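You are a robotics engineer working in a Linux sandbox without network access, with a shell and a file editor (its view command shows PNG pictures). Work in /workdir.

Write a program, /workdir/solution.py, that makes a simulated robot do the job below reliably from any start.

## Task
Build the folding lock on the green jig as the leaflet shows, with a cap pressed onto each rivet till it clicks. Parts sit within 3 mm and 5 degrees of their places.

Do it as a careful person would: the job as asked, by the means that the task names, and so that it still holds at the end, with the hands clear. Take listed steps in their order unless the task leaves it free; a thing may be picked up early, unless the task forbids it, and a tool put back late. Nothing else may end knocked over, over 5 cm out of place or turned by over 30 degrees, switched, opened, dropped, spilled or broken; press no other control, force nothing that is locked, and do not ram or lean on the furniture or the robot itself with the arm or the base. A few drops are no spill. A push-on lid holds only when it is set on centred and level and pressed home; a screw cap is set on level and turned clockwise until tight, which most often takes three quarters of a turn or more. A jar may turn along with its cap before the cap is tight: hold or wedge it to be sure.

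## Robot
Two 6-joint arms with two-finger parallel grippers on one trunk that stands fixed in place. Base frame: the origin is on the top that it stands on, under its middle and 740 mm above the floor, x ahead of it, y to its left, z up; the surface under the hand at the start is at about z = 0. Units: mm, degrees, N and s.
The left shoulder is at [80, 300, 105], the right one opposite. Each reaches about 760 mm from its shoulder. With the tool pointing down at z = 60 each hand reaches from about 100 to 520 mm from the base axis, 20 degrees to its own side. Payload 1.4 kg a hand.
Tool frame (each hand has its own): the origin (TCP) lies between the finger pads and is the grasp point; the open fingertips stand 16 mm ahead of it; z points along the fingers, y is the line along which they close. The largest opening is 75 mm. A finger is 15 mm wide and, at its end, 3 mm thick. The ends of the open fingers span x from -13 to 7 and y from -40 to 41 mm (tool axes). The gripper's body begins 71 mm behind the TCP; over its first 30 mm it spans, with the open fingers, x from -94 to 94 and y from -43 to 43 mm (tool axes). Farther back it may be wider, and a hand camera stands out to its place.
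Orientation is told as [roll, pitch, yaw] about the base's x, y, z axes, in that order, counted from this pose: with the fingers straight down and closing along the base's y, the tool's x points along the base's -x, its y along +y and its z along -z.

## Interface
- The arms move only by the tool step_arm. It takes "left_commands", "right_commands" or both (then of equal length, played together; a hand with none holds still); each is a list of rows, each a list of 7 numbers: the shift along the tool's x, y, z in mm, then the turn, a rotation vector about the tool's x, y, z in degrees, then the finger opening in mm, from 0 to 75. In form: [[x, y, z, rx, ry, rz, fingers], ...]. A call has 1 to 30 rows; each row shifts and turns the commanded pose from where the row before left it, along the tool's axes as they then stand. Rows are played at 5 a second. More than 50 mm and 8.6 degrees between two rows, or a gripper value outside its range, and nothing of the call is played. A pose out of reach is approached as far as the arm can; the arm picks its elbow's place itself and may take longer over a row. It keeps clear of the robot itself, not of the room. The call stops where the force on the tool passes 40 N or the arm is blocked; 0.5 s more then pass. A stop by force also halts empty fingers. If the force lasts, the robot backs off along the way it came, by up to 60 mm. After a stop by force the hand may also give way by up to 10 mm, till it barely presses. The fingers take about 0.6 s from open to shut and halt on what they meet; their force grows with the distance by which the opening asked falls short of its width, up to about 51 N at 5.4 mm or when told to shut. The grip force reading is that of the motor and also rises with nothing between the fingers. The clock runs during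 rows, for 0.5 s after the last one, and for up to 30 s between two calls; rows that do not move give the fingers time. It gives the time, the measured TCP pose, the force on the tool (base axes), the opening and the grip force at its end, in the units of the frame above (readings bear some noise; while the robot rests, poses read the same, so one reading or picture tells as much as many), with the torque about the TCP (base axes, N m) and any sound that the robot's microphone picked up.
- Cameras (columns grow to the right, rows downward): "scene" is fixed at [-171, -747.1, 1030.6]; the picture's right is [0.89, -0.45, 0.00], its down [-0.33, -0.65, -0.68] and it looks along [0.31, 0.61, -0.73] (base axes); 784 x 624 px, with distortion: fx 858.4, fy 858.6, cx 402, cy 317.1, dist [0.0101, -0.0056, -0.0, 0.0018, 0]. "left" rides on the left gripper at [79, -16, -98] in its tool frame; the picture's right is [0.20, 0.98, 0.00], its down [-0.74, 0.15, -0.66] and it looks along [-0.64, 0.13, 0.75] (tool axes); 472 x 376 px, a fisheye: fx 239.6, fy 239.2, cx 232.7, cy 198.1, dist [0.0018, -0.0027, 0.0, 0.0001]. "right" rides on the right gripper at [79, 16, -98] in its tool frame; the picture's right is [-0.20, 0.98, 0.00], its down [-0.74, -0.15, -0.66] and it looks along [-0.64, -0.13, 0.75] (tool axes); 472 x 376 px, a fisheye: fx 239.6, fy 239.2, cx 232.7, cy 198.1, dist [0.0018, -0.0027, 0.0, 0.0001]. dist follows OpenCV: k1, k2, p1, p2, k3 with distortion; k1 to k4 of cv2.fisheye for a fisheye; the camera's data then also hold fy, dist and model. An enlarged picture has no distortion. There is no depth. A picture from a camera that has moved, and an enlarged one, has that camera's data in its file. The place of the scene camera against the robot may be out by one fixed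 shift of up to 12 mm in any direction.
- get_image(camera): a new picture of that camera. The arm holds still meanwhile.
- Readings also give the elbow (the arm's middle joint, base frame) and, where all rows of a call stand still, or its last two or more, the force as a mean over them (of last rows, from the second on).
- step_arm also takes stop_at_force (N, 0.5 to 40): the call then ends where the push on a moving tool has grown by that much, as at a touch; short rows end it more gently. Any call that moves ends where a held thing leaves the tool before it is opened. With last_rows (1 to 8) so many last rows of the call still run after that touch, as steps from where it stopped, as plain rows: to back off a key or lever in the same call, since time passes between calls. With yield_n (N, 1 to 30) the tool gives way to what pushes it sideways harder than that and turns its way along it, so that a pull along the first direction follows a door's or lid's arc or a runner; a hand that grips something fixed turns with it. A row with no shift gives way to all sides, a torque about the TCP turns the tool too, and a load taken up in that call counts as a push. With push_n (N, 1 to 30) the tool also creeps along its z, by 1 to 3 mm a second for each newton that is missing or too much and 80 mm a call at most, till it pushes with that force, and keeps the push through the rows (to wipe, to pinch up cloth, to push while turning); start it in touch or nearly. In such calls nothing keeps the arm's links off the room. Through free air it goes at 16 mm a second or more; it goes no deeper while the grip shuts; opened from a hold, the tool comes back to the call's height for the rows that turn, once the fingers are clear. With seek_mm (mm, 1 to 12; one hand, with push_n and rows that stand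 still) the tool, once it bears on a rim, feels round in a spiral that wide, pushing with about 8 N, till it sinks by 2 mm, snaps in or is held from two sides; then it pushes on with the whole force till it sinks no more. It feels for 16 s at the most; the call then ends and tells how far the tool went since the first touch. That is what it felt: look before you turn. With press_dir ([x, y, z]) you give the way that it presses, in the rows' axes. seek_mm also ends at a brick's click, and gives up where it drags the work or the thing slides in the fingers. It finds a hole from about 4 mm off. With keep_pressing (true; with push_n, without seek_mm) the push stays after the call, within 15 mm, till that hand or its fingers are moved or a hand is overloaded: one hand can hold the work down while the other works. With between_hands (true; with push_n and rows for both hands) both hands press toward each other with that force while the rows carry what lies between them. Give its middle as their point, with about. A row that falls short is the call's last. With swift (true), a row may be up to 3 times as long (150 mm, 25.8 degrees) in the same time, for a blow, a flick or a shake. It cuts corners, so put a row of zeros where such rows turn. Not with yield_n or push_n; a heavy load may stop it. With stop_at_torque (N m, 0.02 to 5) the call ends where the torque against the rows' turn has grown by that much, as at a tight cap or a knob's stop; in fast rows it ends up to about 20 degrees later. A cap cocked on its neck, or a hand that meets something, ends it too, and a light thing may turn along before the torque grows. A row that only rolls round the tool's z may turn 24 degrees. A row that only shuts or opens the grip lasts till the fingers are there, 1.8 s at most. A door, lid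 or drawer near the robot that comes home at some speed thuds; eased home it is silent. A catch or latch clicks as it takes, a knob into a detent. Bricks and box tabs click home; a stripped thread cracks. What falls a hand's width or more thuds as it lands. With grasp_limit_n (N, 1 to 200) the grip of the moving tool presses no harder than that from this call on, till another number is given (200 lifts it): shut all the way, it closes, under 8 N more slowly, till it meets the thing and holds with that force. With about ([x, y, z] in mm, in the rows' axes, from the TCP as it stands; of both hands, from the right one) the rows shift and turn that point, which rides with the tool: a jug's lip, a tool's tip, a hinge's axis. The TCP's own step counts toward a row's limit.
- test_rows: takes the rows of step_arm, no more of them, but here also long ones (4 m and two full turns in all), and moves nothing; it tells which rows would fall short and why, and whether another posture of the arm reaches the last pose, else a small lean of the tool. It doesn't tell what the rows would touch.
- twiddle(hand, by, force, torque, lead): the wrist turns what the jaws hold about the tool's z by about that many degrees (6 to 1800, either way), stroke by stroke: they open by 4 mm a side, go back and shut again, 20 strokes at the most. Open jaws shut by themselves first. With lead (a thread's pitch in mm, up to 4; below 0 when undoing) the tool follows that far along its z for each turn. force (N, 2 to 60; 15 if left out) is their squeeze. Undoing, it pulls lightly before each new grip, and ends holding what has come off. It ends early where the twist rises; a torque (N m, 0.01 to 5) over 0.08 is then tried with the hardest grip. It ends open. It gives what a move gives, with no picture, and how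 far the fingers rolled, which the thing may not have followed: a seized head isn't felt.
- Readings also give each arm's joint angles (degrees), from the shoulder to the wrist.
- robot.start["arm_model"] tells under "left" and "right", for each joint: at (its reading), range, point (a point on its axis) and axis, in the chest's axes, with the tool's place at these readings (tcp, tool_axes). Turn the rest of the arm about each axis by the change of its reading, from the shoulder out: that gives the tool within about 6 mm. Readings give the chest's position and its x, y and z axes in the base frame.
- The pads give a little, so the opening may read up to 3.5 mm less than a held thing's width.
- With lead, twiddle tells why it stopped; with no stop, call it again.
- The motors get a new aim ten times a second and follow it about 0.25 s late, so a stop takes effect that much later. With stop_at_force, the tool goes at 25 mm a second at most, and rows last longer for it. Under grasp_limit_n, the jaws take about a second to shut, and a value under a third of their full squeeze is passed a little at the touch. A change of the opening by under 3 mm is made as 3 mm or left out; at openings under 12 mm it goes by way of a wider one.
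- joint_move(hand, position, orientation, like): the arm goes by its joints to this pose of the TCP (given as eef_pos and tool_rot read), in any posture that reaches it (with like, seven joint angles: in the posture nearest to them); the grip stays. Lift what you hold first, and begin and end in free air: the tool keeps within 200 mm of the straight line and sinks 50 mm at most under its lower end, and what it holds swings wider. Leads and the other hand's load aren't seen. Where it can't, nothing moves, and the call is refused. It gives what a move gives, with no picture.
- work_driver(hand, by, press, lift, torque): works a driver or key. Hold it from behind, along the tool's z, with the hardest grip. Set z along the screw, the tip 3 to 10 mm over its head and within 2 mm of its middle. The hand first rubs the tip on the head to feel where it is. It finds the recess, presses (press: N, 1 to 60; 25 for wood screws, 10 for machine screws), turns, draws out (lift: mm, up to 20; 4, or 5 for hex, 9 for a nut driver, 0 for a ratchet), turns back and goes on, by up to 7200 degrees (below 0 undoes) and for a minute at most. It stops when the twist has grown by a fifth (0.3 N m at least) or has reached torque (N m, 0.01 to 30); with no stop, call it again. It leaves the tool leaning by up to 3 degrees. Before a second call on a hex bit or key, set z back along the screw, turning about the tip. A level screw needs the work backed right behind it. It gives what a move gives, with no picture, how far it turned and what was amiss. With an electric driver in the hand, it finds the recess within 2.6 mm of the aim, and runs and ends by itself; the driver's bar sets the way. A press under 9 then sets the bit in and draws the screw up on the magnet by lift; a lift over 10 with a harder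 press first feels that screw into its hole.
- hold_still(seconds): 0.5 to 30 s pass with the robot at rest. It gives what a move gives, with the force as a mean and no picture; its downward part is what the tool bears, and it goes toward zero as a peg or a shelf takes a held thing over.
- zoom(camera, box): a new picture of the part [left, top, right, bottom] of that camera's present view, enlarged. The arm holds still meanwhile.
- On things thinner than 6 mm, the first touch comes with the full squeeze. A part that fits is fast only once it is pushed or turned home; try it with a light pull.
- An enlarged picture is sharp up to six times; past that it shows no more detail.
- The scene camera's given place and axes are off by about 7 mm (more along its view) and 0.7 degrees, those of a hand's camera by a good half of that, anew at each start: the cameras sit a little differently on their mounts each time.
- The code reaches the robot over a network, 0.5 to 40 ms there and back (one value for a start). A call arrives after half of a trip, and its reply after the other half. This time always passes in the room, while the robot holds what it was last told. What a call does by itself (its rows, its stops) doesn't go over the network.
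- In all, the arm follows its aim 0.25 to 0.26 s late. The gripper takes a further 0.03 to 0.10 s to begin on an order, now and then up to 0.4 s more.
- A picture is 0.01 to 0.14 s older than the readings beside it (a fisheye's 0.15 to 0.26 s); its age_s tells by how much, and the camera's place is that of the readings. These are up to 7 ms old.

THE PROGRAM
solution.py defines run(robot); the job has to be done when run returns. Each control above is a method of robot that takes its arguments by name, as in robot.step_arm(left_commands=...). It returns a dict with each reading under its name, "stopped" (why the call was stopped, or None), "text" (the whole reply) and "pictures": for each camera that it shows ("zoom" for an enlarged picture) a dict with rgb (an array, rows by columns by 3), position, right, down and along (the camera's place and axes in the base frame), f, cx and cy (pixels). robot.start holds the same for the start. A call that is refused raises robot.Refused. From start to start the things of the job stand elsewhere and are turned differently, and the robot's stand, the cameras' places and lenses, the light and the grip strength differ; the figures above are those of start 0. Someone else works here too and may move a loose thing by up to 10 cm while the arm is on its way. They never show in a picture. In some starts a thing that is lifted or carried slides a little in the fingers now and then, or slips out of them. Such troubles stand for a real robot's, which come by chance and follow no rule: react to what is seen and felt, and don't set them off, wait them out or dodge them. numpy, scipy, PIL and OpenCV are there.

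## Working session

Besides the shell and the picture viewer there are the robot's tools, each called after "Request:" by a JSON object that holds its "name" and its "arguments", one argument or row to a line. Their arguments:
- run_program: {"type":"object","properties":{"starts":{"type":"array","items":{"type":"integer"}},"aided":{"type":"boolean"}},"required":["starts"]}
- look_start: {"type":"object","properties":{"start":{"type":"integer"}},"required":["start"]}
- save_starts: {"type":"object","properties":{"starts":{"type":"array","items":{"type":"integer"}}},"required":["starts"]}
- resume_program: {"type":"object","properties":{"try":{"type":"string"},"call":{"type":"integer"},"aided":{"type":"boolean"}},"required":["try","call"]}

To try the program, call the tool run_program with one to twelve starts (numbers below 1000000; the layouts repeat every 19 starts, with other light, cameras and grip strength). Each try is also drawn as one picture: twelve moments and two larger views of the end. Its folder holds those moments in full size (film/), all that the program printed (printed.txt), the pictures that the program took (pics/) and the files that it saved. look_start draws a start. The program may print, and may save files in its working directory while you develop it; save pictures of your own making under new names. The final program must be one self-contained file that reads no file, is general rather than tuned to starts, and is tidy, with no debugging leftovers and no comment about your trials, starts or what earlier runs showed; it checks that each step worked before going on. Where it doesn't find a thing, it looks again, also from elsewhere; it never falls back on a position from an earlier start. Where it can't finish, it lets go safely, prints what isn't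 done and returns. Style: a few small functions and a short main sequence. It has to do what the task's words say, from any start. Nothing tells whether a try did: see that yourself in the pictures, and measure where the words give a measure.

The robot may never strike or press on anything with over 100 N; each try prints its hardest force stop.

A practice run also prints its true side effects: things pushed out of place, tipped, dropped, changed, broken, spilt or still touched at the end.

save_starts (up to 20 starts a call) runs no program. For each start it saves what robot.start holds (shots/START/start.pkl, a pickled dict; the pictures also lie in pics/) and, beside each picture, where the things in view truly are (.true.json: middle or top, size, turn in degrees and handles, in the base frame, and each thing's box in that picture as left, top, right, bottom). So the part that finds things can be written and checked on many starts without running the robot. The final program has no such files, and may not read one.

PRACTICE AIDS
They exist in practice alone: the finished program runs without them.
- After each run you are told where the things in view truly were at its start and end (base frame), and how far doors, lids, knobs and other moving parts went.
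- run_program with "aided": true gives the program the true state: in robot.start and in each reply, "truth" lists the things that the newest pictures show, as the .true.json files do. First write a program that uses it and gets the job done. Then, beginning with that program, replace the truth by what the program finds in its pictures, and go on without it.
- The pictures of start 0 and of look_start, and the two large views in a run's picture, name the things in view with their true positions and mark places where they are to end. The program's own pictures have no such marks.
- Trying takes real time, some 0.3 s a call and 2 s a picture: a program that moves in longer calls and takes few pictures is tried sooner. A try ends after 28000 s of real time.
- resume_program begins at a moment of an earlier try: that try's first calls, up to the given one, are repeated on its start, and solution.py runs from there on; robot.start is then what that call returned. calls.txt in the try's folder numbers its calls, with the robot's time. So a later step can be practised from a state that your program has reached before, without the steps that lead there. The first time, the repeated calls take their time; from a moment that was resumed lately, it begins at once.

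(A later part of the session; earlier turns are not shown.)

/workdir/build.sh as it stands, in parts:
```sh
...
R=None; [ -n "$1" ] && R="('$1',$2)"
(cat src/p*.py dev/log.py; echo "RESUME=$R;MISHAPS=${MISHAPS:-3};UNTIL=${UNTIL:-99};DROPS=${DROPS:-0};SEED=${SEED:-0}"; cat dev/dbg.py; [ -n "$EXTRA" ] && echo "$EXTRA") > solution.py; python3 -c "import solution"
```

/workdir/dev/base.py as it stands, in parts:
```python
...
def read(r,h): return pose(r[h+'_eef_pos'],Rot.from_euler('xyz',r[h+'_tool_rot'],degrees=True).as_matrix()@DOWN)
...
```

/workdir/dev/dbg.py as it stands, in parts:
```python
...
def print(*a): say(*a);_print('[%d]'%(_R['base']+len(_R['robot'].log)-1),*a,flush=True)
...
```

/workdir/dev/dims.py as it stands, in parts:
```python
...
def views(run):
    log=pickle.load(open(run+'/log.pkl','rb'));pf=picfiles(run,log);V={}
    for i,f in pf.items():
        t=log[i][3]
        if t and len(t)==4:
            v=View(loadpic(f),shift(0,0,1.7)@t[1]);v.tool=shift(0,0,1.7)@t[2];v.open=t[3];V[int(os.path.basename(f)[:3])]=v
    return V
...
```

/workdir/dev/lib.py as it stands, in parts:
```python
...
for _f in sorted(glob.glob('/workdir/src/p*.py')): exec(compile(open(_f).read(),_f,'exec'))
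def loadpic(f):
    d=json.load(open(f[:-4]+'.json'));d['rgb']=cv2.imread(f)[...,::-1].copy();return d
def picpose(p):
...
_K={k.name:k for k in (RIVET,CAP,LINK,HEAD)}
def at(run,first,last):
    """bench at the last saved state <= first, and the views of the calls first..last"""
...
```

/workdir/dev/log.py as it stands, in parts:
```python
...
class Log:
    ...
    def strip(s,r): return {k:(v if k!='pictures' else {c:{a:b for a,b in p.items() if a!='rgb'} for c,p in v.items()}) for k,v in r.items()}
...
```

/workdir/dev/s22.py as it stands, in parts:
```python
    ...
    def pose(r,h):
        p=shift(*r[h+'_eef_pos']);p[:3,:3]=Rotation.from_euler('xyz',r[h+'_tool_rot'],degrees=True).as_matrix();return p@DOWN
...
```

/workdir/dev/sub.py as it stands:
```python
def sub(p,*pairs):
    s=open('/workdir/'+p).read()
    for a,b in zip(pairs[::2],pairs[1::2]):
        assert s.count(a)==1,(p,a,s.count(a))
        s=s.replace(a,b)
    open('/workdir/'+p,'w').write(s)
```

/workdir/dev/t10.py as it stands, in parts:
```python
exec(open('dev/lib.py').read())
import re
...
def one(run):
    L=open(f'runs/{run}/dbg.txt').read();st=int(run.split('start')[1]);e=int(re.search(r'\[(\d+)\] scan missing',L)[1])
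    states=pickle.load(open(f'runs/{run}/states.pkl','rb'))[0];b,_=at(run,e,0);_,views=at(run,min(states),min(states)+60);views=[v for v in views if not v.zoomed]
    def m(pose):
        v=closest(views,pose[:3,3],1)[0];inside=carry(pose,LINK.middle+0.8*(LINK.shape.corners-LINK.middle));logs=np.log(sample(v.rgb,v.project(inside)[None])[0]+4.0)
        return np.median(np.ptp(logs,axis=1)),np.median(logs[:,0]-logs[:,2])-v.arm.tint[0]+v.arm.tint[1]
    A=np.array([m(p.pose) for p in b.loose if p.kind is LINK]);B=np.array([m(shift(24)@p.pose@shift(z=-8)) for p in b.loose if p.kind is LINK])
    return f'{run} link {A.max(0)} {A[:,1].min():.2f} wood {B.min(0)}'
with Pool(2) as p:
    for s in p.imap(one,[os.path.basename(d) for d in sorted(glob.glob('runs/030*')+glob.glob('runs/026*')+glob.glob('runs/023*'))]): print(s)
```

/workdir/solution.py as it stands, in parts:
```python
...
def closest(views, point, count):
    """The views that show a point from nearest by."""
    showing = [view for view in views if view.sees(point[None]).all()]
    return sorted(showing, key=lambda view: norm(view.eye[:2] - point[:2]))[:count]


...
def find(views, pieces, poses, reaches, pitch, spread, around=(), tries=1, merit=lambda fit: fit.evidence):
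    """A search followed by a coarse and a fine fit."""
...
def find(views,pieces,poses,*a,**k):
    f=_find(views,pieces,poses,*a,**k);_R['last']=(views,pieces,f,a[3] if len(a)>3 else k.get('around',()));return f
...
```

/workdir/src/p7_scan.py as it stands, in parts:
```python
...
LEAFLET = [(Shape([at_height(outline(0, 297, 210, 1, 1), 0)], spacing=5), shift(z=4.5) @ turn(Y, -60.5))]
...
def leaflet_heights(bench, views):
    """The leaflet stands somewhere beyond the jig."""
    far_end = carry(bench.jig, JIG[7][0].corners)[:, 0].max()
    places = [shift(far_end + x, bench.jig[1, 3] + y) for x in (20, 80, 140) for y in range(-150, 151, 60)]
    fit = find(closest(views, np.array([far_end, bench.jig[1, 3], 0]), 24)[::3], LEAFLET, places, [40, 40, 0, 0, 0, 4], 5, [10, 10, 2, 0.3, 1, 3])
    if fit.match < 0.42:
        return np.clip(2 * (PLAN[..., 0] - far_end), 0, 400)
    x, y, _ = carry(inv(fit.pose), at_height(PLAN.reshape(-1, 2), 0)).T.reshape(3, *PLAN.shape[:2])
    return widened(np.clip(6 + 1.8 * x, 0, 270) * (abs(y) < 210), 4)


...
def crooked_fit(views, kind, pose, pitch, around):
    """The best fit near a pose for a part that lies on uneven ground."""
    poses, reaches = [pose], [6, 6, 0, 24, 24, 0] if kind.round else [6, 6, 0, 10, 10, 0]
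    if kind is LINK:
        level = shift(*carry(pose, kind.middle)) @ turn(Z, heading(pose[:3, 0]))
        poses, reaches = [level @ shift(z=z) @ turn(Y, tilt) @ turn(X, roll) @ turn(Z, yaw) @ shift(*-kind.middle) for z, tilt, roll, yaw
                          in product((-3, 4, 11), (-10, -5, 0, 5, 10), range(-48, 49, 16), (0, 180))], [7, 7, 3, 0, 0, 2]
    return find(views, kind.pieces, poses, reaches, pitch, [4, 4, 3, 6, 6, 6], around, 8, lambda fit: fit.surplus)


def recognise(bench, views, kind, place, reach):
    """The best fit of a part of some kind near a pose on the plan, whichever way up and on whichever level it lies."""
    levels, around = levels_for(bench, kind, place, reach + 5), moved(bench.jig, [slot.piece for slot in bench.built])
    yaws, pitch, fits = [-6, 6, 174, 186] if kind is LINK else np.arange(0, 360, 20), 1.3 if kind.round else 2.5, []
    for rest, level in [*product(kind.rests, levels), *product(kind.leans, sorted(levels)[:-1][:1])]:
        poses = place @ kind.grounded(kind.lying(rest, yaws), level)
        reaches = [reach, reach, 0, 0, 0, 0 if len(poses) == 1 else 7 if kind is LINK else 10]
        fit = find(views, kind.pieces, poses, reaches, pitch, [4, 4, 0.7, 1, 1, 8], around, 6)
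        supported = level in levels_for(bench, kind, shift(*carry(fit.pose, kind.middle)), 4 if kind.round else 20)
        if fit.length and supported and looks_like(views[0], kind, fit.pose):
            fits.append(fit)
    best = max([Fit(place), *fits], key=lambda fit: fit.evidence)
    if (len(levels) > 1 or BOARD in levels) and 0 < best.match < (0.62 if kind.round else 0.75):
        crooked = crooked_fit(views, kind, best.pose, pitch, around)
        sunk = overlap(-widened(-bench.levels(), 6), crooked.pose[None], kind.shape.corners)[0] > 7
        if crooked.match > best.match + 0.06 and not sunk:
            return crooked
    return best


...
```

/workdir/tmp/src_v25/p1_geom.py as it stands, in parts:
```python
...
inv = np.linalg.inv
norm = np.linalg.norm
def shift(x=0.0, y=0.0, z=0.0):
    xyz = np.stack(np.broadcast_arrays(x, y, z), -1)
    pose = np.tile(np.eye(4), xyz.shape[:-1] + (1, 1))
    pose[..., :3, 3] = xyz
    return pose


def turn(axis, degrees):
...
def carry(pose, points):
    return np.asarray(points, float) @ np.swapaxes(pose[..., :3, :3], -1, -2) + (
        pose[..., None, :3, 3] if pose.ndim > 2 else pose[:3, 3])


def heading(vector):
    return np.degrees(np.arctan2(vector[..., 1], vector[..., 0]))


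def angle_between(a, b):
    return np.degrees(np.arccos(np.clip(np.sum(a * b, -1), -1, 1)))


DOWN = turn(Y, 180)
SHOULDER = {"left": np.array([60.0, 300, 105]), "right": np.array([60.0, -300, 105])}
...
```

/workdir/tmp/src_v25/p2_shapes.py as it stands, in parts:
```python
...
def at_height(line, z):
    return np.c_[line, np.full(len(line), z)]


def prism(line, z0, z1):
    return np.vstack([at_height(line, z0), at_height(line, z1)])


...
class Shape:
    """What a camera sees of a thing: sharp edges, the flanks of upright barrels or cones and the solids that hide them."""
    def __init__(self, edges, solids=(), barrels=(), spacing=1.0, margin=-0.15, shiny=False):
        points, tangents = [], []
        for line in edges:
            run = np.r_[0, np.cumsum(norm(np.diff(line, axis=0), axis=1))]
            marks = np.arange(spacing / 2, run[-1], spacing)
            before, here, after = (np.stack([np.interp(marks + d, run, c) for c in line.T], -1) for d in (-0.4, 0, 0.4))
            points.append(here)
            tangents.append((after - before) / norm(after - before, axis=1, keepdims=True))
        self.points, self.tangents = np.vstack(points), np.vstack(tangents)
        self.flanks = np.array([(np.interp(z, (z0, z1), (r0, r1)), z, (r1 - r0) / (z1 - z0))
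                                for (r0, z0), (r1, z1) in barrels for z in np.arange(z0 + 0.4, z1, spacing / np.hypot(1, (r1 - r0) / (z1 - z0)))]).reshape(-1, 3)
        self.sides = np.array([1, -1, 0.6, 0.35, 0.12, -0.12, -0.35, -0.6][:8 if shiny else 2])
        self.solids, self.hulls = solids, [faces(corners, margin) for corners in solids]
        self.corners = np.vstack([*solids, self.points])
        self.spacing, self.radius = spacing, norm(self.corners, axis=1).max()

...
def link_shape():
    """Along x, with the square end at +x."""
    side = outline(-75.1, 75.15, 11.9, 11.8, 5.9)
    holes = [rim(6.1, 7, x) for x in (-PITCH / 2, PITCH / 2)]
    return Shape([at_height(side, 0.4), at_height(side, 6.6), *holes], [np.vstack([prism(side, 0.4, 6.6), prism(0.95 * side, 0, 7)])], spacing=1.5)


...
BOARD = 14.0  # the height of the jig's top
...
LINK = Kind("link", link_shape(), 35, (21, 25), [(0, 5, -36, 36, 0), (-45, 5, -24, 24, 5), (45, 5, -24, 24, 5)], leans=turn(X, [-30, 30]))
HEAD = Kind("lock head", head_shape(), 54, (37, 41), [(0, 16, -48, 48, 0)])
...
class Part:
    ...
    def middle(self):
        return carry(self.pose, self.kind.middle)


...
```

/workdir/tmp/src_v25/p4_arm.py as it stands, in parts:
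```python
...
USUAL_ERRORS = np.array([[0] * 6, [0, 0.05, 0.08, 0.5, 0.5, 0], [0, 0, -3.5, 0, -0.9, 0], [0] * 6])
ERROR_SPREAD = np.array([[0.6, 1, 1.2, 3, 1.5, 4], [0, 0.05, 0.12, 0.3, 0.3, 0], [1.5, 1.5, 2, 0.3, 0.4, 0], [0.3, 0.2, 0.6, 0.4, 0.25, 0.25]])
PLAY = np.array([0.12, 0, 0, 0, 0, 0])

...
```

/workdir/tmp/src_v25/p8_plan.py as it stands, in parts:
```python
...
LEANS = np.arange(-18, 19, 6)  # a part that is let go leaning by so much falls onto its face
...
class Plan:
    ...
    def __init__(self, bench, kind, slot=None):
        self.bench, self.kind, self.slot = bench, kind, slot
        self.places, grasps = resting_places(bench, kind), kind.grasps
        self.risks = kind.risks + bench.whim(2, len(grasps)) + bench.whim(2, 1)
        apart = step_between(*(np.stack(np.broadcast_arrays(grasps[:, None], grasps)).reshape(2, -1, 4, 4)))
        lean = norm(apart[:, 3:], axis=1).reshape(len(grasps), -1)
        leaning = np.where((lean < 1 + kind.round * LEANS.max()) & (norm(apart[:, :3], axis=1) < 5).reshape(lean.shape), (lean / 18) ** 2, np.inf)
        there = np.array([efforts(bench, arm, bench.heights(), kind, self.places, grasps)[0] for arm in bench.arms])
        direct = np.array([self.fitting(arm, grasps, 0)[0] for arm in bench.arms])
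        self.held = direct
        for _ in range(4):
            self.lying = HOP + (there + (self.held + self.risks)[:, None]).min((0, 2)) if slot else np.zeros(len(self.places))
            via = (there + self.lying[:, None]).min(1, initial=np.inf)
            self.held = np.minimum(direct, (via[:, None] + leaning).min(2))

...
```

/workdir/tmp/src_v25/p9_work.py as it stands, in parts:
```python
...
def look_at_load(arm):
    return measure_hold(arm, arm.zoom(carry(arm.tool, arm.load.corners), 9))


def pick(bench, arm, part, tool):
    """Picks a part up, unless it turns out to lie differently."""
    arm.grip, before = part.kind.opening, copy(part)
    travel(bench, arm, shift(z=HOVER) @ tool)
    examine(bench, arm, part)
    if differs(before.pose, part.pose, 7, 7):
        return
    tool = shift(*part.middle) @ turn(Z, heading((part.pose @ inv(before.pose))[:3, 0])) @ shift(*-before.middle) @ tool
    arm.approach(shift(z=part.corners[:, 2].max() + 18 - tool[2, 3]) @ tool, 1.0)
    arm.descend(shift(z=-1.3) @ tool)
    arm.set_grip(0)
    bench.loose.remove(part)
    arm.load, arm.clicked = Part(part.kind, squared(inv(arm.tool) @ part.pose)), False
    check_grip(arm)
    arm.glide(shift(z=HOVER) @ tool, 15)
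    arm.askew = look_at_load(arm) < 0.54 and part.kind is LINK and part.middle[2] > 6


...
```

```bash
cd /workdir && export OMP_NUM_THREADS=1 OPENBLAS_NUM_THREADS=1 && python3 - <<'E'
exec(open('dev/sub.py').read())
sub('src/p7_scan.py',
'if (len(levels) > 1 or BOARD in levels) and 0 < best.match','if (len(levels) > 1 or BOARD in levels or kind is LINK) and 0 < best.match')
sub('src/p9_work.py',
'''    arm.askew = look_at_load(arm) < 0.54 and part.kind is LINK and part.middle[2] > 6
''','''    doubtful = look_at_load(arm) < 0.54 or abs(part.pose[2, 2]) < 0.99
    arm.askew = doubtful and part.kind is LINK and part.middle[2] > 6
''')
E
cat > dev/t11.py <<'E'
# ordinary close looks at links and heads, against the truth
exec(open('dev/lib.py').read())
import re
from multiprocessing import Pool
J=[]
for d in sorted(glob.glob('runs/030*')+glob.glob('runs/026*')):
    L=open(d+'/dbg.txt').read().split('\n')
    for n,l in enumerate(L):
        m=re.match(r'\[(\d+)\] pick \w+ (link|lock head) \[(.*?)\] tilt (\d+)',l)
        if m and 'examine' in L[n+1]: J.append((os.path.basename(d),int(m[1]),int(L[n+1][1:L[n+1].index(']')]),m[2],np.array(m[3].split(),float),float(L[n+1].split()[2])))
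def one(j):
    run,first,i,name,p,old=j;b,views=at(run,first,i);k=_K[name];part=min([q for q in b.loose if q.kind is k],key=lambda q:norm(q.middle-p))
    f=recognise(b,views[-1:],k,shift(*part.middle[:2])@turn(Z,heading(part.pose[:3,1])-90),12);P=inv(b.W)@f.pose;c=carry(P,k.middle+[16.4*(k is HEAD),0,0])
    t=min([t for t in views[-1].truth if ('black' if k is LINK else 'head') in t['name']],key=lambda t:norm(t['centre']-c),default=None)
    if not t: return None
    return run,i,name,old,f.match,norm((c-t['centre'])[:2]),c[2]-t['centre'][2],(heading(P[:3,0])-t['yaw']+180*(k is LINK)+180)%360-180,angle_between(P[:3,2],np.array([0,0,1])),min(t['tilt'],180-t['tilt'])
with Pool(2) as p: R=[r for r in p.map(one,J) if r]
R=[r for r in R if r[-1]<3 or r[2]!='link'];print(len(R))
for r in R:
    if abs(r[8]-r[9])>5 or abs(r[7])>5 or r[4]<.5 or r[4]>r[3]+.02: print(r[0],r[1],r[2],np.array(r[3:]))
E
timeout 570 python3 dev/t11.py
```

```text
175
026_start76 979 link [0.57 0.65 3.21 0.63 0.49 9.68 0.  ]
026_start77 728 link [0.62 0.7  1.4  2.87 0.06 2.8  0.  ]
026_start79 439 link [ 0.63  0.7   1.22 -3.5  -0.31  7.84  0.  ]
026_start80 914 lock head [0.72 0.8  1.39 0.22 0.48 6.36 6.  ]
026_start83 921 link [ 0.62  0.69  0.79 -3.38 -0.74 11.2   0.  ]
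```

```bash
cd /workdir && export OMP_NUM_THREADS=1 OPENBLAS_NUM_THREADS=1 && sed -i 's/crooked.match > best.match + 0.06/crooked.match > best.match + 0.08/' src/p7_scan.py && cp -r src tmp/src_v26 && cat src/p*.py > solution.py && python3 - <<'E'
import ast,re,collections
s=open('solution.py').read();t=ast.parse(s)
names=collections.Counter(re.findall(r'[A-Za-z_]\w*',s))
defs=[n.name for n in ast.walk(t) if isinstance(n,(ast.FunctionDef,ast.ClassDef))]
defs+=[x.id for n in t.body if isinstance(n,ast.Assign) for tg in n.targets for x in ast.walk(tg) if isinstance(x,ast.Name)]
defs+=[a.asname or a.name for n in t.body if isinstance(n,(ast.Import,ast.ImportFrom)) for a in n.names]
defs+=[n.attr for n in ast.walk(t) if isinstance(n,ast.Attribute) and isinstance(n.ctx,ast.Store)]
print('once:',sorted({d for d in defs if names[d]<2}))
for f in ast.walk(t):
    if isinstance(f,ast.FunctionDef):
        used={n.id for n in ast.walk(f) if isinstance(n,ast.Name) and isinstance(n.ctx,ast.Load)}
        un=[a.arg for a in f.args.args if a.arg not in used and a.arg!='self']+[n.id for n in ast.walk(f) if isinstance(n,ast.Name) and isinstance(n.ctx,ast.Store) and n.id not in used and n.id!='_']
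        if un: print(f.name,un)
L=s.split('\n');print(len(L),[(i+1,len(l)) for i,l in enumerate(L) if len(l)>140])
print(sorted(((f.end_lineno-f.lineno+1,f.name) for f in ast.walk(t) if isinstance(f,ast.FunctionDef)),reverse=True)[:8])
print(re.findall(r'open\(|pickle|truth|start \d',s))
E
python3 -c "import solution"
```

```text
once: ['angle_between']
1708 [(165, 161), (210, 147), (544, 143), (1042, 146), (1301, 146)]
[(27, 'gauge'), (24, 'gauge_arms'), (21, 'refine'), (19, 'efforts'), (19, 'build_in'), (19, 'build'), (18, 'recognise'), (18, 'measure')]
[]
```

```bash
cd /workdir && export OMP_NUM_THREADS=1 OPENBLAS_NUM_THREADS=1 && python3 - <<'E'
exec(open('dev/sub.py').read())
F='''def angle_between(a, b):
    return np.degrees(np.arccos(np.clip(np.sum(a * b, -1), -1, 1)))


'''
sub('src/p1_geom.py',F,'')
for f in('dev/log.py',): open(f,'a').write('\n'+F)
sub('dev/lib.py','def loadpic(f):',F.strip()+'\ndef loadpic(f):')
sub('src/p2_shapes.py',
'''        self.flanks = np.array([(np.interp(z, (z0, z1), (r0, r1)), z, (r1 - r0) / (z1 - z0))
                                for (r0, z0), (r1, z1) in barrels for z in np.arange(z0 + 0.4, z1, spacing / np.hypot(1, (r1 - r0) / (z1 - z0)))]).reshape(-1, 3)
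''','''        flanks = []  # a radius, a height and a slope each
        for (r0, z0), (r1, z1) in barrels:
            slope = (r1 - r0) / (z1 - z0)
            flanks += [(r0 + slope * (z - z0), z, slope) for z in np.arange(z0 + 0.4, z1, spacing / np.hypot(1, slope))]
        self.flanks = np.reshape(flanks, (-1, 3))
''',
'''    return Shape([at_height(side, 0.4), at_height(side, 6.6), *holes], [np.vstack([prism(side, 0.4, 6.6), prism(0.95 * side, 0, 7)])], spacing=1.5)
''','''    body = np.vstack([prism(side, 0.4, 6.6), prism(0.95 * side, 0, 7)])
    return Shape([at_height(side, 0.4), at_height(side, 6.6), *holes], [body], spacing=1.5)
''')
sub('src/p4_arm.py',
'''[0, 0.05, 0.12, 0.3, 0.3, 0], [1.5, 1.5, 2, 0.3, 0.4, 0], [0.3''','''[0, 0.05, 0.12, 0.3, 0.3, 0],
                         [1.5, 1.5, 2, 0.3, 0.4, 0], [0.3''')
sub('src/p7_scan.py',
'''    fit = find(closest(views, np.array([far_end, bench.jig[1, 3], 0]), 24)[::3], LEAFLET, places, [40, 40, 0, 0, 0, 4], 5, [10, 10, 2, 0.3, 1, 3])
''','''    views = closest(views, np.array([far_end, bench.jig[1, 3], 0]), 24)[::3]
    fit = find(views, LEAFLET, places, [40, 40, 0, 0, 0, 4], 5, [10, 10, 2, 0.3, 1, 3])
''',
'''        poses, reaches = [level @ shift(z=z) @ turn(Y, tilt) @ turn(X, roll) @ turn(Z, yaw) @ shift(*-kind.middle) for z, tilt, roll, yaw
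                          in product((-3, 4, 11), (-10, -5, 0, 5, 10), range(-48, 49, 16), (0, 180))], [7, 7, 3, 0, 0, 2]
''','''        z, tilt, roll, yaw = np.transpose([*product((-3, 4, 11), (-10, -5, 0, 5, 10), range(-48, 49, 16), (0, 180))])
        poses, reaches = level @ shift(z=z) @ turn(Y, tilt) @ turn(X, roll) @ turn(Z, yaw) @ shift(*-kind.middle), [7, 7, 3, 0, 0, 2]
''')
sub('src/p8_plan.py',
'''        leaning = np.where((lean < 1 + kind.round * LEANS.max()) & (norm(apart[:, :3], axis=1) < 5).reshape(lean.shape), (lean / 18) ** 2, np.inf)
''','''        alike = (lean < 1 + kind.round * LEANS.max()) & (norm(apart[:, :3], axis=1) < 5).reshape(lean.shape)
        leaning = np.where(alike, (lean / 18) ** 2, np.inf)
''')
E
python3 dev/t8.py exam start92 start87 | head -8; python3 dev/t7.py | head -3; python3 dev/p5.py 030_start84:150 2>&1 | head -4; cat src/p*.py > solution.py; python3 -c "import solution"; awk 'length>140' solution.py | wc -l; md5sum solution.py
```

```text
start87  586 2.1s 0.49   6.7 z-11.6 yaw   -0 tilt   1/26 
start87  588 1.9s 0.84   1.6 z -2.0 yaw  180 tilt  23/26 
start87  590 2.1s 0.53   7.1 z  1.3 yaw   -0 tilt  32/26 
start92  985 1.8s 0.73   1.0 z -9.6 yaw -180 tilt   1/19 
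start92 1079 2.2s 0.57   2.0 z -0.9 yaw  180 tilt  15/14 
start92 1169 2.1s 0.74   0.7 z -2.9 yaw  180 tilt  15/14 
start92 1172 2.1s 0.55   1.9 z -0.8 yaw  180 tilt  15/14 
start92 1267 2.0s 0.59   1.4 z -1.5 yaw  180 tilt   8/14 
026_start76 236 0.35 [ 1.7  -0.39  0.1 ] tilt 21
026_start76 353 0.46 [ 1.45 -1.02 -0.14] tilt 21
026_start76 548 0.42 [ 1.23 -0.81  0.23] tilt 21
030_start84:150
   rivet 1 [292 1.4s] down[180 -30][-30 6] | l 0.2 [180 -30][30 6] B[74 9]
   rivet 2 [278 1.4s] | r 0.6 [318 -350][-118 12] B[-46 15]
   rivet 3 [312 1.4s] | r 2.3 [332 -259][119 24] B[-61 27]
0
2c488be62b042d307f0077f5553fe376  solution.pyTraceback (most recent call last):
  File "/workdir/dev/t8.py", line 29, in <module>
    for s in p.imap(scan1 if sys.argv[1]=='scan' else exam1,D): print(s,flush=True)
                                                                ~~~~~^^^^^^^^^^^^^^
BrokenPipeError: [Errno 32] Broken pipe
Exception ignored on flushing sys.stdout:
BrokenPipeError: [Errno 32] Broken pipe
```

Request:
{"name": "run_program", "arguments": {
  "starts": [113,114,115,116,117,118,119,120,121,122]
}}

```text
start 113: the program ran to its end; ended at 1216 s after 837 calls; force stops 0; side effects: none; picture: runs/031_start113/film.png
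truly, at the start (base frame, mm): green link jig middle [304.0, 64.0, 19.0], turned 43.0 degrees; steel rivet middle [484.0, -192.0, 22.0], turned -166.0 degrees; steel rivet middle [323.0, -192.0, 22.0], turned -157.0 degrees; steel rivet middle [247.0, -204.0, 22.0], turned 10.0 degrees; steel rivet middle [270.0, -379.0, 7.0], turned -3.0 degrees; steel rivet middle [402.0, -178.0, 22.0], turned -131.0 degrees; steel rivet middle [361.0, -376.0, 7.0], turned 179.0 degrees; black link middle [255.0, 385.0, 21.0], turned -90.0 degrees; black link middle [303.0, 385.0, 21.0], turned -90.0 degrees; black link middle [351.0, 385.0, 21.0], turned -90.0 degrees; black link middle [399.0, 385.0, 21.0], turned -90.0 degrees; black link middle [447.0, 385.0, 21.0], turned -90.0 degrees; black link middle [495.0, 385.0, 21.0], turned -90.0 degrees; orange lock head middle [482.0, -293.0, 24.0], turned -97.0 degrees; orange rivet cap middle [275.0, -283.0, 15.0], turned 15.0 degrees; orange rivet cap middle [311.0, -311.0, 15.0], turned 31.0 degrees
truly, at the end (base frame, mm): green link jig middle [304.0, 64.0, 19.0], turned 43.0 degrees; black link middle [383.0, 137.0, 22.0], turned -29.0 degrees; black link middle [324.0, 83.0, 22.0], turned -29.0 degrees; black link middle [296.0, 56.0, 29.0], turned 114.0 degrees; black link middle [266.0, 29.0, 22.0], turned -29.0 degrees; black link middle [413.0, 164.0, 29.0], turned 114.0 degrees; black link middle [354.0, 110.0, 29.0], turned 114.0 degrees; orange lock head middle [177.0, 30.0, 29.0], turned 43.0 degrees; orange rivet cap middle [270.0, 114.0, 39.0], turned 73.0 degrees; orange rivet cap middle [210.0, 60.0, 39.0], turned 33.0 degrees; orange rivet cap middle [328.0, 168.0, 39.0], turned 159.0 degrees; orange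 rivet cap middle [321.0, -2.0, 39.0], turned -115.0 degrees; orange rivet cap middle [439.0, 106.0, 39.0], turned 102.0 degrees; orange rivet cap middle [380.0, 52.0, 39.0], turned 89.0 degrees; link board middle [375.0, 385.0, 9.0], turned -90.0 degrees; rivet board middle [375.0, -255.0, 5.0], turned -90.0 degrees
All parts are in their places.

start 114: the program ran to its end; ended at 1092 s after 779 calls; force stops 0; side effects: none; picture: runs/031_start114/film.png
truly, at the start (base frame, mm): green link jig middle [252.0, 102.0, 19.0], turned 179.0 degrees; steel rivet middle [412.0, -115.0, 22.0], turned 50.0 degrees; steel rivet middle [300.0, -179.0, 22.0], turned 56.0 degrees; steel rivet middle [277.0, -274.0, 22.0], turned -165.0 degrees; steel rivet middle [316.0, -296.0, 22.0], turned -161.0 degrees; steel rivet middle [274.0, -98.0, 14.0], turned 56.0 degrees; steel rivet middle [240.0, -230.0, 22.0], turned 109.0 degrees; black link middle [205.0, 435.0, 21.0], turned -90.0 degrees; black link middle [253.0, 435.0, 21.0], turned -90.0 degrees; black link middle [301.0, 435.0, 21.0], turned -90.0 degrees; black link middle [349.0, 435.0, 21.0], turned -90.0 degrees; black link middle [397.0, 435.0, 21.0], turned -90.0 degrees; black link middle [445.0, 435.0, 21.0], turned -90.0 degrees; orange lock head middle [437.0, -205.0, 24.0], turned -90.0 degrees; orange rivet cap middle [386.0, -186.0, 15.0], turned -14.0 degrees; orange rivet cap middle [221.0, -119.0, 15.0], turned 22.0 degrees
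truly, at the end (base frame, mm): green link jig middle [252.0, 102.0, 19.0], turned 179.0 degrees; black link middle [304.0, 100.0, 22.0], turned 107.0 degrees; black link middle [224.0, 103.0, 22.0], turned 107.0 degrees; black link middle [144.0, 105.0, 22.0], turned 107.0 degrees; black link middle [185.0, 104.0, 29.0], turned -110.0 degrees; black link middle [264.0, 102.0, 29.0], turned -110.0 degrees; black link middle [104.0, 106.0, 29.0], turned -110.0 degrees; orange lock head middle [367.0, 39.0, 29.0], turned 179.0 degrees; orange rivet cap middle [242.0, 43.0, 39.0], turned 27.0 degrees; orange rivet cap middle [285.0, 161.0, 39.0], turned -158.0 degrees; orange rivet cap middle [323.0, 40.0, 39.0], turned -143.0 degrees; orange rivet cap middle [163.0, 44.0, 39.0], turned -174.0 degrees; orange rivet cap middle [126.0, 165.0, 39.0], turned 59.0 degrees; orange rivet cap middle [205.0, 164.0, 39.0], turned 124.0 degrees; link board middle [325.0, 435.0, 9.0], turned -90.0 degrees; green t-shirt middle [263.0, -497.0, 41.0], its own corners (two of the hem, then the upper outer ends) [[394.0, -498.0, 3.0], [247.0, -521.0, 2.0], [359.0, -392.0, 1.0], [348.0, -564.0, 1.0]], the middle of its top edge [132.0, -471.0, 8.0], 13% lying open
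All parts are in their places.

start 115: the program ran to its end; ended at 1630 s after 1040 calls; force stops 0; side effects: none; picture: runs/031_start115/film.png
truly, at the start (base frame, mm): green link jig middle [355.0, 65.0, 19.0], turned -90.0 degrees; steel rivet middle [289.0, -315.0, 22.0], turned -42.0 degrees; steel rivet middle [266.0, -254.0, 22.0], turned -114.0 degrees; steel rivet middle [301.0, -375.0, 7.0], turned -145.0 degrees; steel rivet middle [474.0, -226.0, 22.0], turned 119.0 degrees; steel rivet middle [302.0, -205.0, 22.0], turned 25.0 degrees; steel rivet middle [394.0, -345.0, 22.0], turned -57.0 degrees; black link middle [255.0, 385.0, 21.0], turned -90.0 degrees; black link middle [303.0, 385.0, 21.0], turned -90.0 degrees; black link middle [351.0, 385.0, 21.0], turned -90.0 degrees; black link middle [399.0, 385.0, 21.0], turned -90.0 degrees; black link middle [447.0, 385.0, 21.0], turned -90.0 degrees; black link middle [495.0, 385.0, 21.0], turned -90.0 degrees; orange lock head middle [493.0, -340.0, 24.0], turned -22.0 degrees; orange rivet cap middle [242.0, -343.0, 15.0], turned -80.0 degrees; orange rivet cap middle [194.0, -383.0, 9.0], turned 150.0 degrees
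truly, at the end (base frame, mm): green link jig middle [355.0, 65.0, 19.0], turned -90.0 degrees; black link middle [355.0, -43.0, 22.0], turned -161.0 degrees; black link middle [355.0, 37.0, 22.0], turned -162.0 degrees; black link middle [355.0, 117.0, 22.0], turned -161.0 degrees; black link middle [355.0, -3.0, 29.0], turned -18.0 degrees; black link middle [355.0, 77.0, 29.0], turned -18.0 degrees; black link middle [355.0, -83.0, 29.0], turned -18.0 degrees; orange lock head middle [415.0, 181.0, 29.0], turned -90.0 degrees; orange rivet cap middle [295.0, 97.0, 39.0], turned -4.0 degrees; orange rivet cap middle [415.0, -23.0, 39.0], turned 76.0 degrees; orange rivet cap middle [415.0, 137.0, 39.0], turned -85.0 degrees; orange rivet cap middle [415.0, 57.0, 39.0], turned 72.0 degrees; orange rivet cap middle [295.0, -63.0, 39.0], turned -104.0 degrees; orange rivet cap middle [295.0, 17.0, 39.0], turned 106.0 degrees; link board middle [375.0, 385.0, 9.0], turned -90.0 degrees; rivet board middle [365.0, -258.0, 5.0], turned -91.0 degrees
Trouble: stopped in row 5 (left hand): the held thing left the tool; the commanded pose is now the measured one
Trouble: the link is not between the fingers
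Trouble: stopped in row 5 (left hand): the held thing left the tool; the commanded pose is now the measured one
Trouble: the lock head is not between the fingers
All parts are in their places.

start 116: the program ran to its end; ended at 1296 s after 888 calls; force stops 0; side effects: none; picture: runs/031_start116/film.png
truly, at the start (base frame, mm): green link jig middle [305.0, 115.0, 19.0], turned -90.0 degrees; steel rivet middle [271.0, -179.0, 22.0], turned 121.0 degrees; steel rivet middle [291.0, -297.0, 22.0], turned -28.0 degrees; steel rivet middle [326.0, -325.0, 7.0], turned -174.0 degrees; steel rivet middle [253.0, -324.0, 7.0], turned 41.0 degrees; steel rivet middle [496.0, -122.0, 7.0], turned -73.0 degrees; steel rivet middle [378.0, -265.0, 22.0], turned -33.0 degrees; black link middle [205.0, 435.0, 21.0], turned -90.0 degrees; black link middle [253.0, 435.0, 21.0], turned -90.0 degrees; black link middle [301.0, 435.0, 21.0], turned -90.0 degrees; black link middle [349.0, 435.0, 21.0], turned -90.0 degrees; black link middle [397.0, 435.0, 21.0], turned -90.0 degrees; black link middle [445.0, 435.0, 21.0], turned -90.0 degrees; orange lock head middle [437.0, -205.0, 24.0], turned -90.0 degrees; orange rivet cap middle [293.0, -136.0, 15.0], turned 115.0 degrees; orange rivet cap middle [308.0, -190.0, 15.0], turned -54.0 degrees
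truly, at the end (base frame, mm): green link jig middle [305.0, 115.0, 19.0], turned -90.0 degrees; black link middle [305.0, -33.0, 29.0], turned -19.0 degrees; black link middle [306.0, 168.0, 22.0], turned -162.0 degrees; black link middle [305.0, 87.0, 22.0], turned -162.0 degrees; black link middle [305.0, 47.0, 29.0], turned -19.0 degrees; black link middle [305.0, 127.0, 29.0], turned -19.0 degrees; black link middle [305.0, 7.0, 22.0], turned -162.0 degrees; orange lock head middle [366.0, 231.0, 29.0], turned -90.0 degrees; orange rivet cap middle [245.0, 147.0, 39.0], turned 6.0 degrees; orange rivet cap middle [365.0, 107.0, 39.0], turned 31.0 degrees; orange rivet cap middle [246.0, 67.0, 39.0], turned 88.0 degrees; orange rivet cap middle [365.0, 27.0, 39.0], turned -50.0 degrees; orange rivet cap middle [245.0, -13.0, 39.0], turned 118.0 degrees; orange rivet cap middle [365.0, 187.0, 39.0], turned 12.0 degrees; link board middle [325.0, 435.0, 9.0], turned -90.0 degrees; green t-shirt middle [262.0, -497.0, 40.0], its own corners (two of the hem, then the upper outer ends) [[394.0, -498.0, 3.0], [247.0, -521.0, 2.0], [359.0, -392.0, 2.0], [348.0, -564.0, 1.0]], the middle of its top edge [132.0, -471.0, 8.0], 13% lying open
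All parts are in their places.

start 117: the program ran to its end; ended at 1686 s after 1066 calls; force stops 0; side effects: none; picture: runs/031_start117/film.png
truly, at the start (base frame, mm): green link jig middle [305.0, 15.0, 19.0], turned -90.0 degrees; steel rivet middle [244.0, -221.0, 22.0], turned -70.0 degrees; steel rivet middle [459.0, -408.0, 13.0], turned 23.0 degrees; steel rivet middle [209.0, -320.0, 22.0], turned -18.0 degrees; steel rivet middle [302.0, -425.0, 7.0], turned 39.0 degrees; steel rivet middle [262.0, -410.0, 13.0], turned 25.0 degrees; black link middle [205.0, 335.0, 21.0], turned -90.0 degrees; black link middle [253.0, 335.0, 21.0], turned -90.0 degrees; black link middle [301.0, 335.0, 21.0], turned -90.0 degrees; black link middle [349.0, 335.0, 21.0], turned -90.0 degrees; black link middle [397.0, 335.0, 21.0], turned -90.0 degrees; black link middle [445.0, 335.0, 21.0], turned -90.0 degrees; orange lock head middle [465.0, -259.0, 24.0], turned -31.0 degrees; orange rivet cap middle [294.0, -264.0, 15.0], turned 170.0 degrees; orange rivet cap middle [253.0, -349.0, 15.0], turned 101.0 degrees; orange rivet cap middle [208.0, -363.0, 15.0], turned 142.0 degrees
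truly, at the end (base frame, mm): green link jig middle [305.0, 15.0, 19.0], turned -90.0 degrees; black link middle [305.0, -133.0, 29.0], turned -19.0 degrees; black link middle [305.0, 27.0, 29.0], turned -18.0 degrees; black link middle [305.0, -13.0, 22.0], turned -162.0 degrees; black link middle [305.0, 67.0, 22.0], turned -161.0 degrees; black link middle [306.0, -93.0, 22.0], turned -162.0 degrees; black link middle [305.0, -53.0, 29.0], turned -19.0 degrees; orange lock head middle [365.0, 131.0, 29.0], turned -89.0 degrees; orange rivet cap middle [245.0, 47.0, 39.0], turned 1.0 degrees; orange rivet cap middle [365.0, 7.0, 39.0], turned 105.0 degrees; orange rivet cap middle [245.0, -113.0, 39.0], turned 38.0 degrees; orange rivet cap middle [365.0, 87.0, 39.0], turned 7.0 degrees; orange rivet cap middle [245.0, -33.0, 39.0], turned 165.0 degrees; orange rivet cap middle [365.0, -73.0, 39.0], turned -69.0 degrees; rivet board middle [325.0, -305.0, 5.0], turned -90.0 degrees; link board middle [325.0, 335.0, 9.0], turned -90.0 degrees
Trouble: stopped in row 5 (left hand): the held thing left the tool; the commanded pose is now the measured one
Trouble: the link is not between the fingers
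Trouble: stopped in row 5 (right hand): the held thing left the tool; the commanded pose is now the measured one
Trouble: the link is not between the fingers
All parts are in their places.

start 118: the program ran to its end; ended at 1240 s after 859 calls; force stops 0; side effects: none; picture: runs/031_start118/film.png
truly, at the start (base frame, mm): green link jig middle [305.0, 15.0, 19.0], turned -90.0 degrees; steel rivet middle [184.0, -409.0, 13.0], turned -36.0 degrees; steel rivet middle [197.0, -273.0, 22.0], turned 14.0 degrees; steel rivet middle [273.0, -410.0, 13.0], turned 170.0 degrees; steel rivet middle [361.0, -271.0, 22.0], turned -16.0 degrees; steel rivet middle [484.0, -231.0, 13.0], turned 22.0 degrees; steel rivet middle [269.0, -354.0, 22.0], turned 73.0 degrees; black link middle [205.0, 335.0, 21.0], turned -90.0 degrees; black link middle [253.0, 335.0, 21.0], turned -90.0 degrees; black link middle [301.0, 335.0, 21.0], turned -90.0 degrees; black link middle [349.0, 335.0, 21.0], turned -90.0 degrees; black link middle [397.0, 335.0, 21.0], turned -90.0 degrees; black link middle [445.0, 335.0, 21.0], turned -90.0 degrees; orange lock head middle [472.0, -316.0, 25.0], turned -163.0 degrees; orange rivet cap middle [375.0, -375.0, 15.0], turned -3.0 degrees; orange rivet cap middle [267.0, -226.0, 15.0], turned 159.0 degrees
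truly, at the end (base frame, mm): green link jig middle [305.0, 15.0, 19.0], turned -90.0 degrees; black link middle [305.0, -133.0, 29.0], turned -19.0 degrees; black link middle [305.0, -54.0, 29.0], turned -19.0 degrees; black link middle [305.0, 66.0, 22.0], turned -161.0 degrees; black link middle [306.0, -13.0, 22.0], turned -162.0 degrees; black link middle [305.0, -93.0, 22.0], turned -162.0 degrees; black link middle [305.0, 26.0, 29.0], turned -19.0 degrees; orange lock head middle [366.0, 131.0, 29.0], turned -90.0 degrees; orange rivet cap middle [365.0, 87.0, 39.0], turned 56.0 degrees; orange rivet cap middle [245.0, 46.0, 39.0], turned -157.0 degrees; orange rivet cap middle [365.0, 7.0, 39.0], turned -53.0 degrees; orange rivet cap middle [365.0, -73.0, 39.0], turned -64.0 degrees; orange rivet cap middle [245.0, -33.0, 39.0], turned -166.0 degrees; orange rivet cap middle [245.0, -113.0, 39.0], turned -88.0 degrees; rivet board middle [325.0, -305.0, 5.0], turned -90.0 degrees; link board middle [325.0, 335.0, 9.0], turned -90.0 degrees
Trouble: a cap is no longer where it was
All parts are in their places.

start 119: the program ran to its end; ended at 1195 s after 848 calls; force stops 0; side effects: none; picture: runs/031_start119/film.png
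truly, at the start (base frame, mm): green link jig middle [355.0, 65.0, 19.0], turned -90.0 degrees; steel rivet middle [362.0, -254.0, 22.0], turned 26.0 degrees; steel rivet middle [380.0, -303.0, 22.0], turned 145.0 degrees; steel rivet middle [226.0, -134.0, 7.0], turned 178.0 degrees; steel rivet middle [504.0, -171.0, 22.0], turned -95.0 degrees; steel rivet middle [332.0, -163.0, 22.0], turned -112.0 degrees; steel rivet middle [449.0, -200.0, 22.0], turned 60.0 degrees; black link middle [255.0, 385.0, 21.0], turned -90.0 degrees; black link middle [303.0, 385.0, 21.0], turned -90.0 degrees; black link middle [351.0, 385.0, 21.0], turned -90.0 degrees; black link middle [399.0, 385.0, 21.0], turned -90.0 degrees; black link middle [447.0, 385.0, 21.0], turned -90.0 degrees; black link middle [495.0, 385.0, 21.0], turned -90.0 degrees; orange lock head middle [510.0, -325.0, 24.0], turned 163.0 degrees; orange rivet cap middle [325.0, -252.0, 15.0], turned -128.0 degrees; orange rivet cap middle [283.0, -379.0, 6.0], turned -66.0 degrees
truly, at the end (base frame, mm): green link jig middle [355.0, 65.0, 19.0], turned -90.0 degrees; black link middle [355.0, 37.0, 22.0], turned -162.0 degrees; black link middle [355.0, 117.0, 22.0], turned -161.0 degrees; black link middle [355.0, 77.0, 29.0], turned -19.0 degrees; black link middle [355.0, -43.0, 22.0], turned -162.0 degrees; black link middle [355.0, -3.0, 29.0], turned -19.0 degrees; black link middle [355.0, -83.0, 29.0], turned -19.0 degrees; orange lock head middle [415.0, 182.0, 29.0], turned -90.0 degrees; orange rivet cap middle [415.0, 137.0, 39.0], turned 143.0 degrees; orange rivet cap middle [295.0, -63.0, 39.0], turned 60.0 degrees; orange rivet cap middle [295.0, 17.0, 39.0], turned -173.0 degrees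; orange rivet cap middle [415.0, -23.0, 39.0], turned 24.0 degrees; orange rivet cap middle [295.0, 97.0, 39.0], turned 70.0 degrees; orange rivet cap middle [415.0, 57.0, 39.0], turned 17.0 degrees; link board middle [375.0, 385.0, 9.0], turned -90.0 degrees; rivet board middle [375.0, -255.0, 5.0], turned -90.0 degrees
All parts are in their places.

start 120: the program ran to its end; ended at 1570 s after 1036 calls; force stops 0; side effects: none; picture: runs/031_start120/film.png
truly, at the start (base frame, mm): green link jig middle [355.0, 165.0, 19.0], turned -90.0 degrees; steel rivet middle [263.0, -281.0, 7.0], turned 141.0 degrees; steel rivet middle [427.0, -248.0, 22.0], turned 111.0 degrees; steel rivet middle [345.0, -240.0, 22.0], turned -71.0 degrees; steel rivet middle [399.0, -115.0, 22.0], turned 161.0 degrees; steel rivet middle [418.0, -41.0, 7.0], turned 158.0 degrees; steel rivet middle [308.0, -43.0, 7.0], turned -12.0 degrees; black link middle [255.0, 485.0, 21.0], turned -90.0 degrees; black link middle [303.0, 485.0, 21.0], turned -90.0 degrees; black link middle [351.0, 485.0, 21.0], turned -90.0 degrees; black link middle [399.0, 485.0, 21.0], turned -90.0 degrees; black link middle [447.0, 485.0, 21.0], turned -90.0 degrees; black link middle [495.0, 485.0, 21.0], turned -90.0 degrees; orange lock head middle [546.0, -203.0, 20.0], turned -50.0 degrees; orange rivet cap middle [231.0, -200.0, 15.0], turned -180.0 degrees; orange rivet cap middle [266.0, -121.0, 15.0], turned -144.0 degrees
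truly, at the end (base frame, mm): green link jig middle [355.0, 165.0, 19.0], turned -90.0 degrees; black link middle [355.0, 137.0, 22.0], turned -162.0 degrees; black link middle [355.0, 217.0, 22.0], turned -162.0 degrees; black link middle [355.0, 57.0, 22.0], turned -162.0 degrees; black link middle [355.0, 97.0, 29.0], turned -18.0 degrees; black link middle [355.0, 177.0, 29.0], turned -19.0 degrees; black link middle [355.0, 17.0, 29.0], turned -19.0 degrees; orange lock head middle [415.0, 282.0, 29.0], turned -89.0 degrees; orange rivet cap middle [415.0, 77.0, 39.0], turned -177.0 degrees; orange rivet cap middle [415.0, 237.0, 39.0], turned -159.0 degrees; orange rivet cap middle [295.0, 37.0, 39.0], turned 146.0 degrees; orange rivet cap middle [295.0, 117.0, 39.0], turned 67.0 degrees; orange rivet cap middle [295.0, 197.0, 39.0], turned -157.0 degrees; orange rivet cap middle [415.0, 157.0, 39.0], turned -67.0 degrees; green t-shirt middle [312.0, -446.0, 40.0], its own corners (two of the hem, then the upper outer ends) [[444.0, -448.0, 3.0], [297.0, -471.0, 2.0], [409.0, -342.0, 2.0], [398.0, -514.0, 1.0]], the middle of its top edge [182.0, -421.0, 8.0], 13% lying open; link board middle [375.0, 485.0, 9.0], turned -90.0 degrees
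Trouble: a cap is no longer where it was
All parts are in their places.

start 121: the program ran to its end; ended at 1333 s after 904 calls; force stops 0; side effects: none; picture: runs/031_start121/film.png
truly, at the start (base frame, mm): green link jig middle [311.0, -111.0, 19.0], turned -177.0 degrees; steel rivet middle [391.0, -427.0, 22.0], turned -179.0 degrees; steel rivet middle [300.0, -456.0, 22.0], turned -115.0 degrees; steel rivet middle [324.0, -388.0, 22.0], turned 120.0 degrees; steel rivet middle [536.0, -355.0, 7.0], turned -51.0 degrees; steel rivet middle [425.0, -322.0, 22.0], turned 70.0 degrees; steel rivet middle [331.0, -310.0, 22.0], turned -146.0 degrees; black link middle [255.0, 285.0, 21.0], turned -90.0 degrees; black link middle [303.0, 285.0, 21.0], turned -90.0 degrees; black link middle [351.0, 285.0, 21.0], turned -90.0 degrees; black link middle [399.0, 285.0, 21.0], turned -90.0 degrees; black link middle [447.0, 285.0, 21.0], turned -90.0 degrees; black link middle [495.0, 285.0, 21.0], turned -90.0 degrees; orange lock head middle [476.0, -363.0, 24.0], turned -86.0 degrees; orange rivet cap middle [492.0, -250.0, 6.0], turned 10.0 degrees; orange rivet cap middle [326.0, -268.0, 6.0], turned 137.0 degrees
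truly, at the end (base frame, mm): green link jig middle [311.0, -111.0, 19.0], turned -177.0 degrees; steel rivet middle [226.0, -176.0, 27.0], turned -101.0 degrees; steel rivet middle [386.0, -167.0, 27.0], turned -67.0 degrees; steel rivet middle [306.0, -172.0, 27.0], turned 169.0 degrees; steel rivet middle [180.0, -58.0, 27.0], turned 72.0 degrees; steel rivet middle [260.0, -54.0, 27.0], turned 131.0 degrees; steel rivet middle [339.0, -49.0, 27.0], turned 51.0 degrees; black link middle [323.0, -110.0, 29.0], turned -105.0 degrees; black link middle [362.0, -108.0, 22.0], turned 112.0 degrees; black link middle [203.0, -117.0, 22.0], turned 112.0 degrees; black link middle [283.0, -113.0, 22.0], turned 112.0 degrees; black link middle [243.0, -115.0, 29.0], turned -105.0 degrees; black link middle [163.0, -119.0, 29.0], turned -105.0 degrees; orange lock head middle [431.0, -164.0, 29.0], turned -177.0 degrees; orange rivet cap middle [260.0, -54.0, 39.0], turned 38.0 degrees; orange rivet cap middle [226.0, -176.0, 39.0], turned -166.0 degrees
Trouble: no link could be gripped
All parts are in their places.

start 122: the program ran to its end; ended at 1219 s after 826 calls; force stops 0; side effects: none; picture: runs/031_start122/film.png
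truly, at the start (base frame, mm): green link jig middle [355.0, 65.0, 19.0], turned -90.0 degrees; steel rivet middle [332.0, -348.0, 22.0], turned 154.0 degrees; steel rivet middle [345.0, -256.0, 22.0], turned -173.0 degrees; steel rivet middle [355.0, -202.0, 22.0], turned -110.0 degrees; steel rivet middle [494.0, -337.0, 22.0], turned 37.0 degrees; steel rivet middle [237.0, -378.0, 7.0], turned 178.0 degrees; steel rivet middle [430.0, -215.0, 22.0], turned 161.0 degrees; black link middle [255.0, 385.0, 21.0], turned -90.0 degrees; black link middle [303.0, 385.0, 21.0], turned -90.0 degrees; black link middle [351.0, 385.0, 21.0], turned -90.0 degrees; black link middle [399.0, 385.0, 21.0], turned -90.0 degrees; black link middle [447.0, 385.0, 21.0], turned -90.0 degrees; black link middle [495.0, 385.0, 21.0], turned -90.0 degrees; orange lock head middle [487.0, -255.0, 24.0], turned -90.0 degrees; orange rivet cap middle [477.0, -130.0, 6.0], turned -129.0 degrees; orange rivet cap middle [240.0, -162.0, 15.0], turned 47.0 degrees
truly, at the end (base frame, mm): green link jig middle [355.0, 65.0, 19.0], turned -90.0 degrees; black link middle [355.0, -43.0, 22.0], turned -161.0 degrees; black link middle [355.0, 37.0, 22.0], turned -162.0 degrees; black link middle [355.0, 117.0, 22.0], turned -161.0 degrees; black link middle [355.0, 77.0, 29.0], turned -18.0 degrees; black link middle [355.0, -3.0, 29.0], turned -19.0 degrees; black link middle [355.0, -83.0, 29.0], turned -18.0 degrees; orange lock head middle [415.0, 181.0, 29.0], turned -90.0 degrees; orange rivet cap middle [295.0, -63.0, 39.0], turned -27.0 degrees; orange rivet cap middle [415.0, 137.0, 39.0], turned -117.0 degrees; orange rivet cap middle [415.0, 57.0, 39.0], turned -114.0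 degrees; orange rivet cap middle [295.0, 97.0, 39.0], turned -144.0 degrees; orange rivet cap middle [415.0, -23.0, 39.0], turned -141.0 degrees; orange rivet cap middle [295.0, 17.0, 39.0], turned 140.0 degrees; link board middle [375.0, 385.0, 9.0], turned -90.0 degrees; rivet board middle [375.0, -255.0, 5.0], turned -90.0 degrees
All parts are in their places.
```

```bash
cd /workdir; md5sum solution.py; ls runs/031_start121; ls runs/031_start121/film | tail -5; head -5 runs/031_start121/calls.txt; for d in runs/031_*; do echo $d snaps $(grep -ci "snap\|click" $d/calls.txt) thuds $(grep -ci thud $d/calls.txt); done
```

```text
2c488be62b042d307f0077f5553fe376  solution.py
calls.txt
film
film.png
pics
printed.txt
solution.py
07_622s.png
08_858s.png
09_1003s.png
10_1177s.png
11_1333s.png
1 1.8 s step_arm
2 1.8 s get_image
3 4.9 s step_arm
4 4.9 s get_image
5 7.5 s step_arm
runs/031_start113 snaps 0 thuds 0
runs/031_start114 snaps 0 thuds 0
runs/031_start115 snaps 0 thuds 0
runs/031_start116 snaps 0 thuds 0
runs/031_start117 snaps 0 thuds 0
runs/031_start118 snaps 0 thuds 0
runs/031_start119 snaps 0 thuds 0
runs/031_start120 snaps 0 thuds 0
runs/031_start121 snaps 0 thuds 0
runs/031_start122 snaps 0 thuds 0
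```

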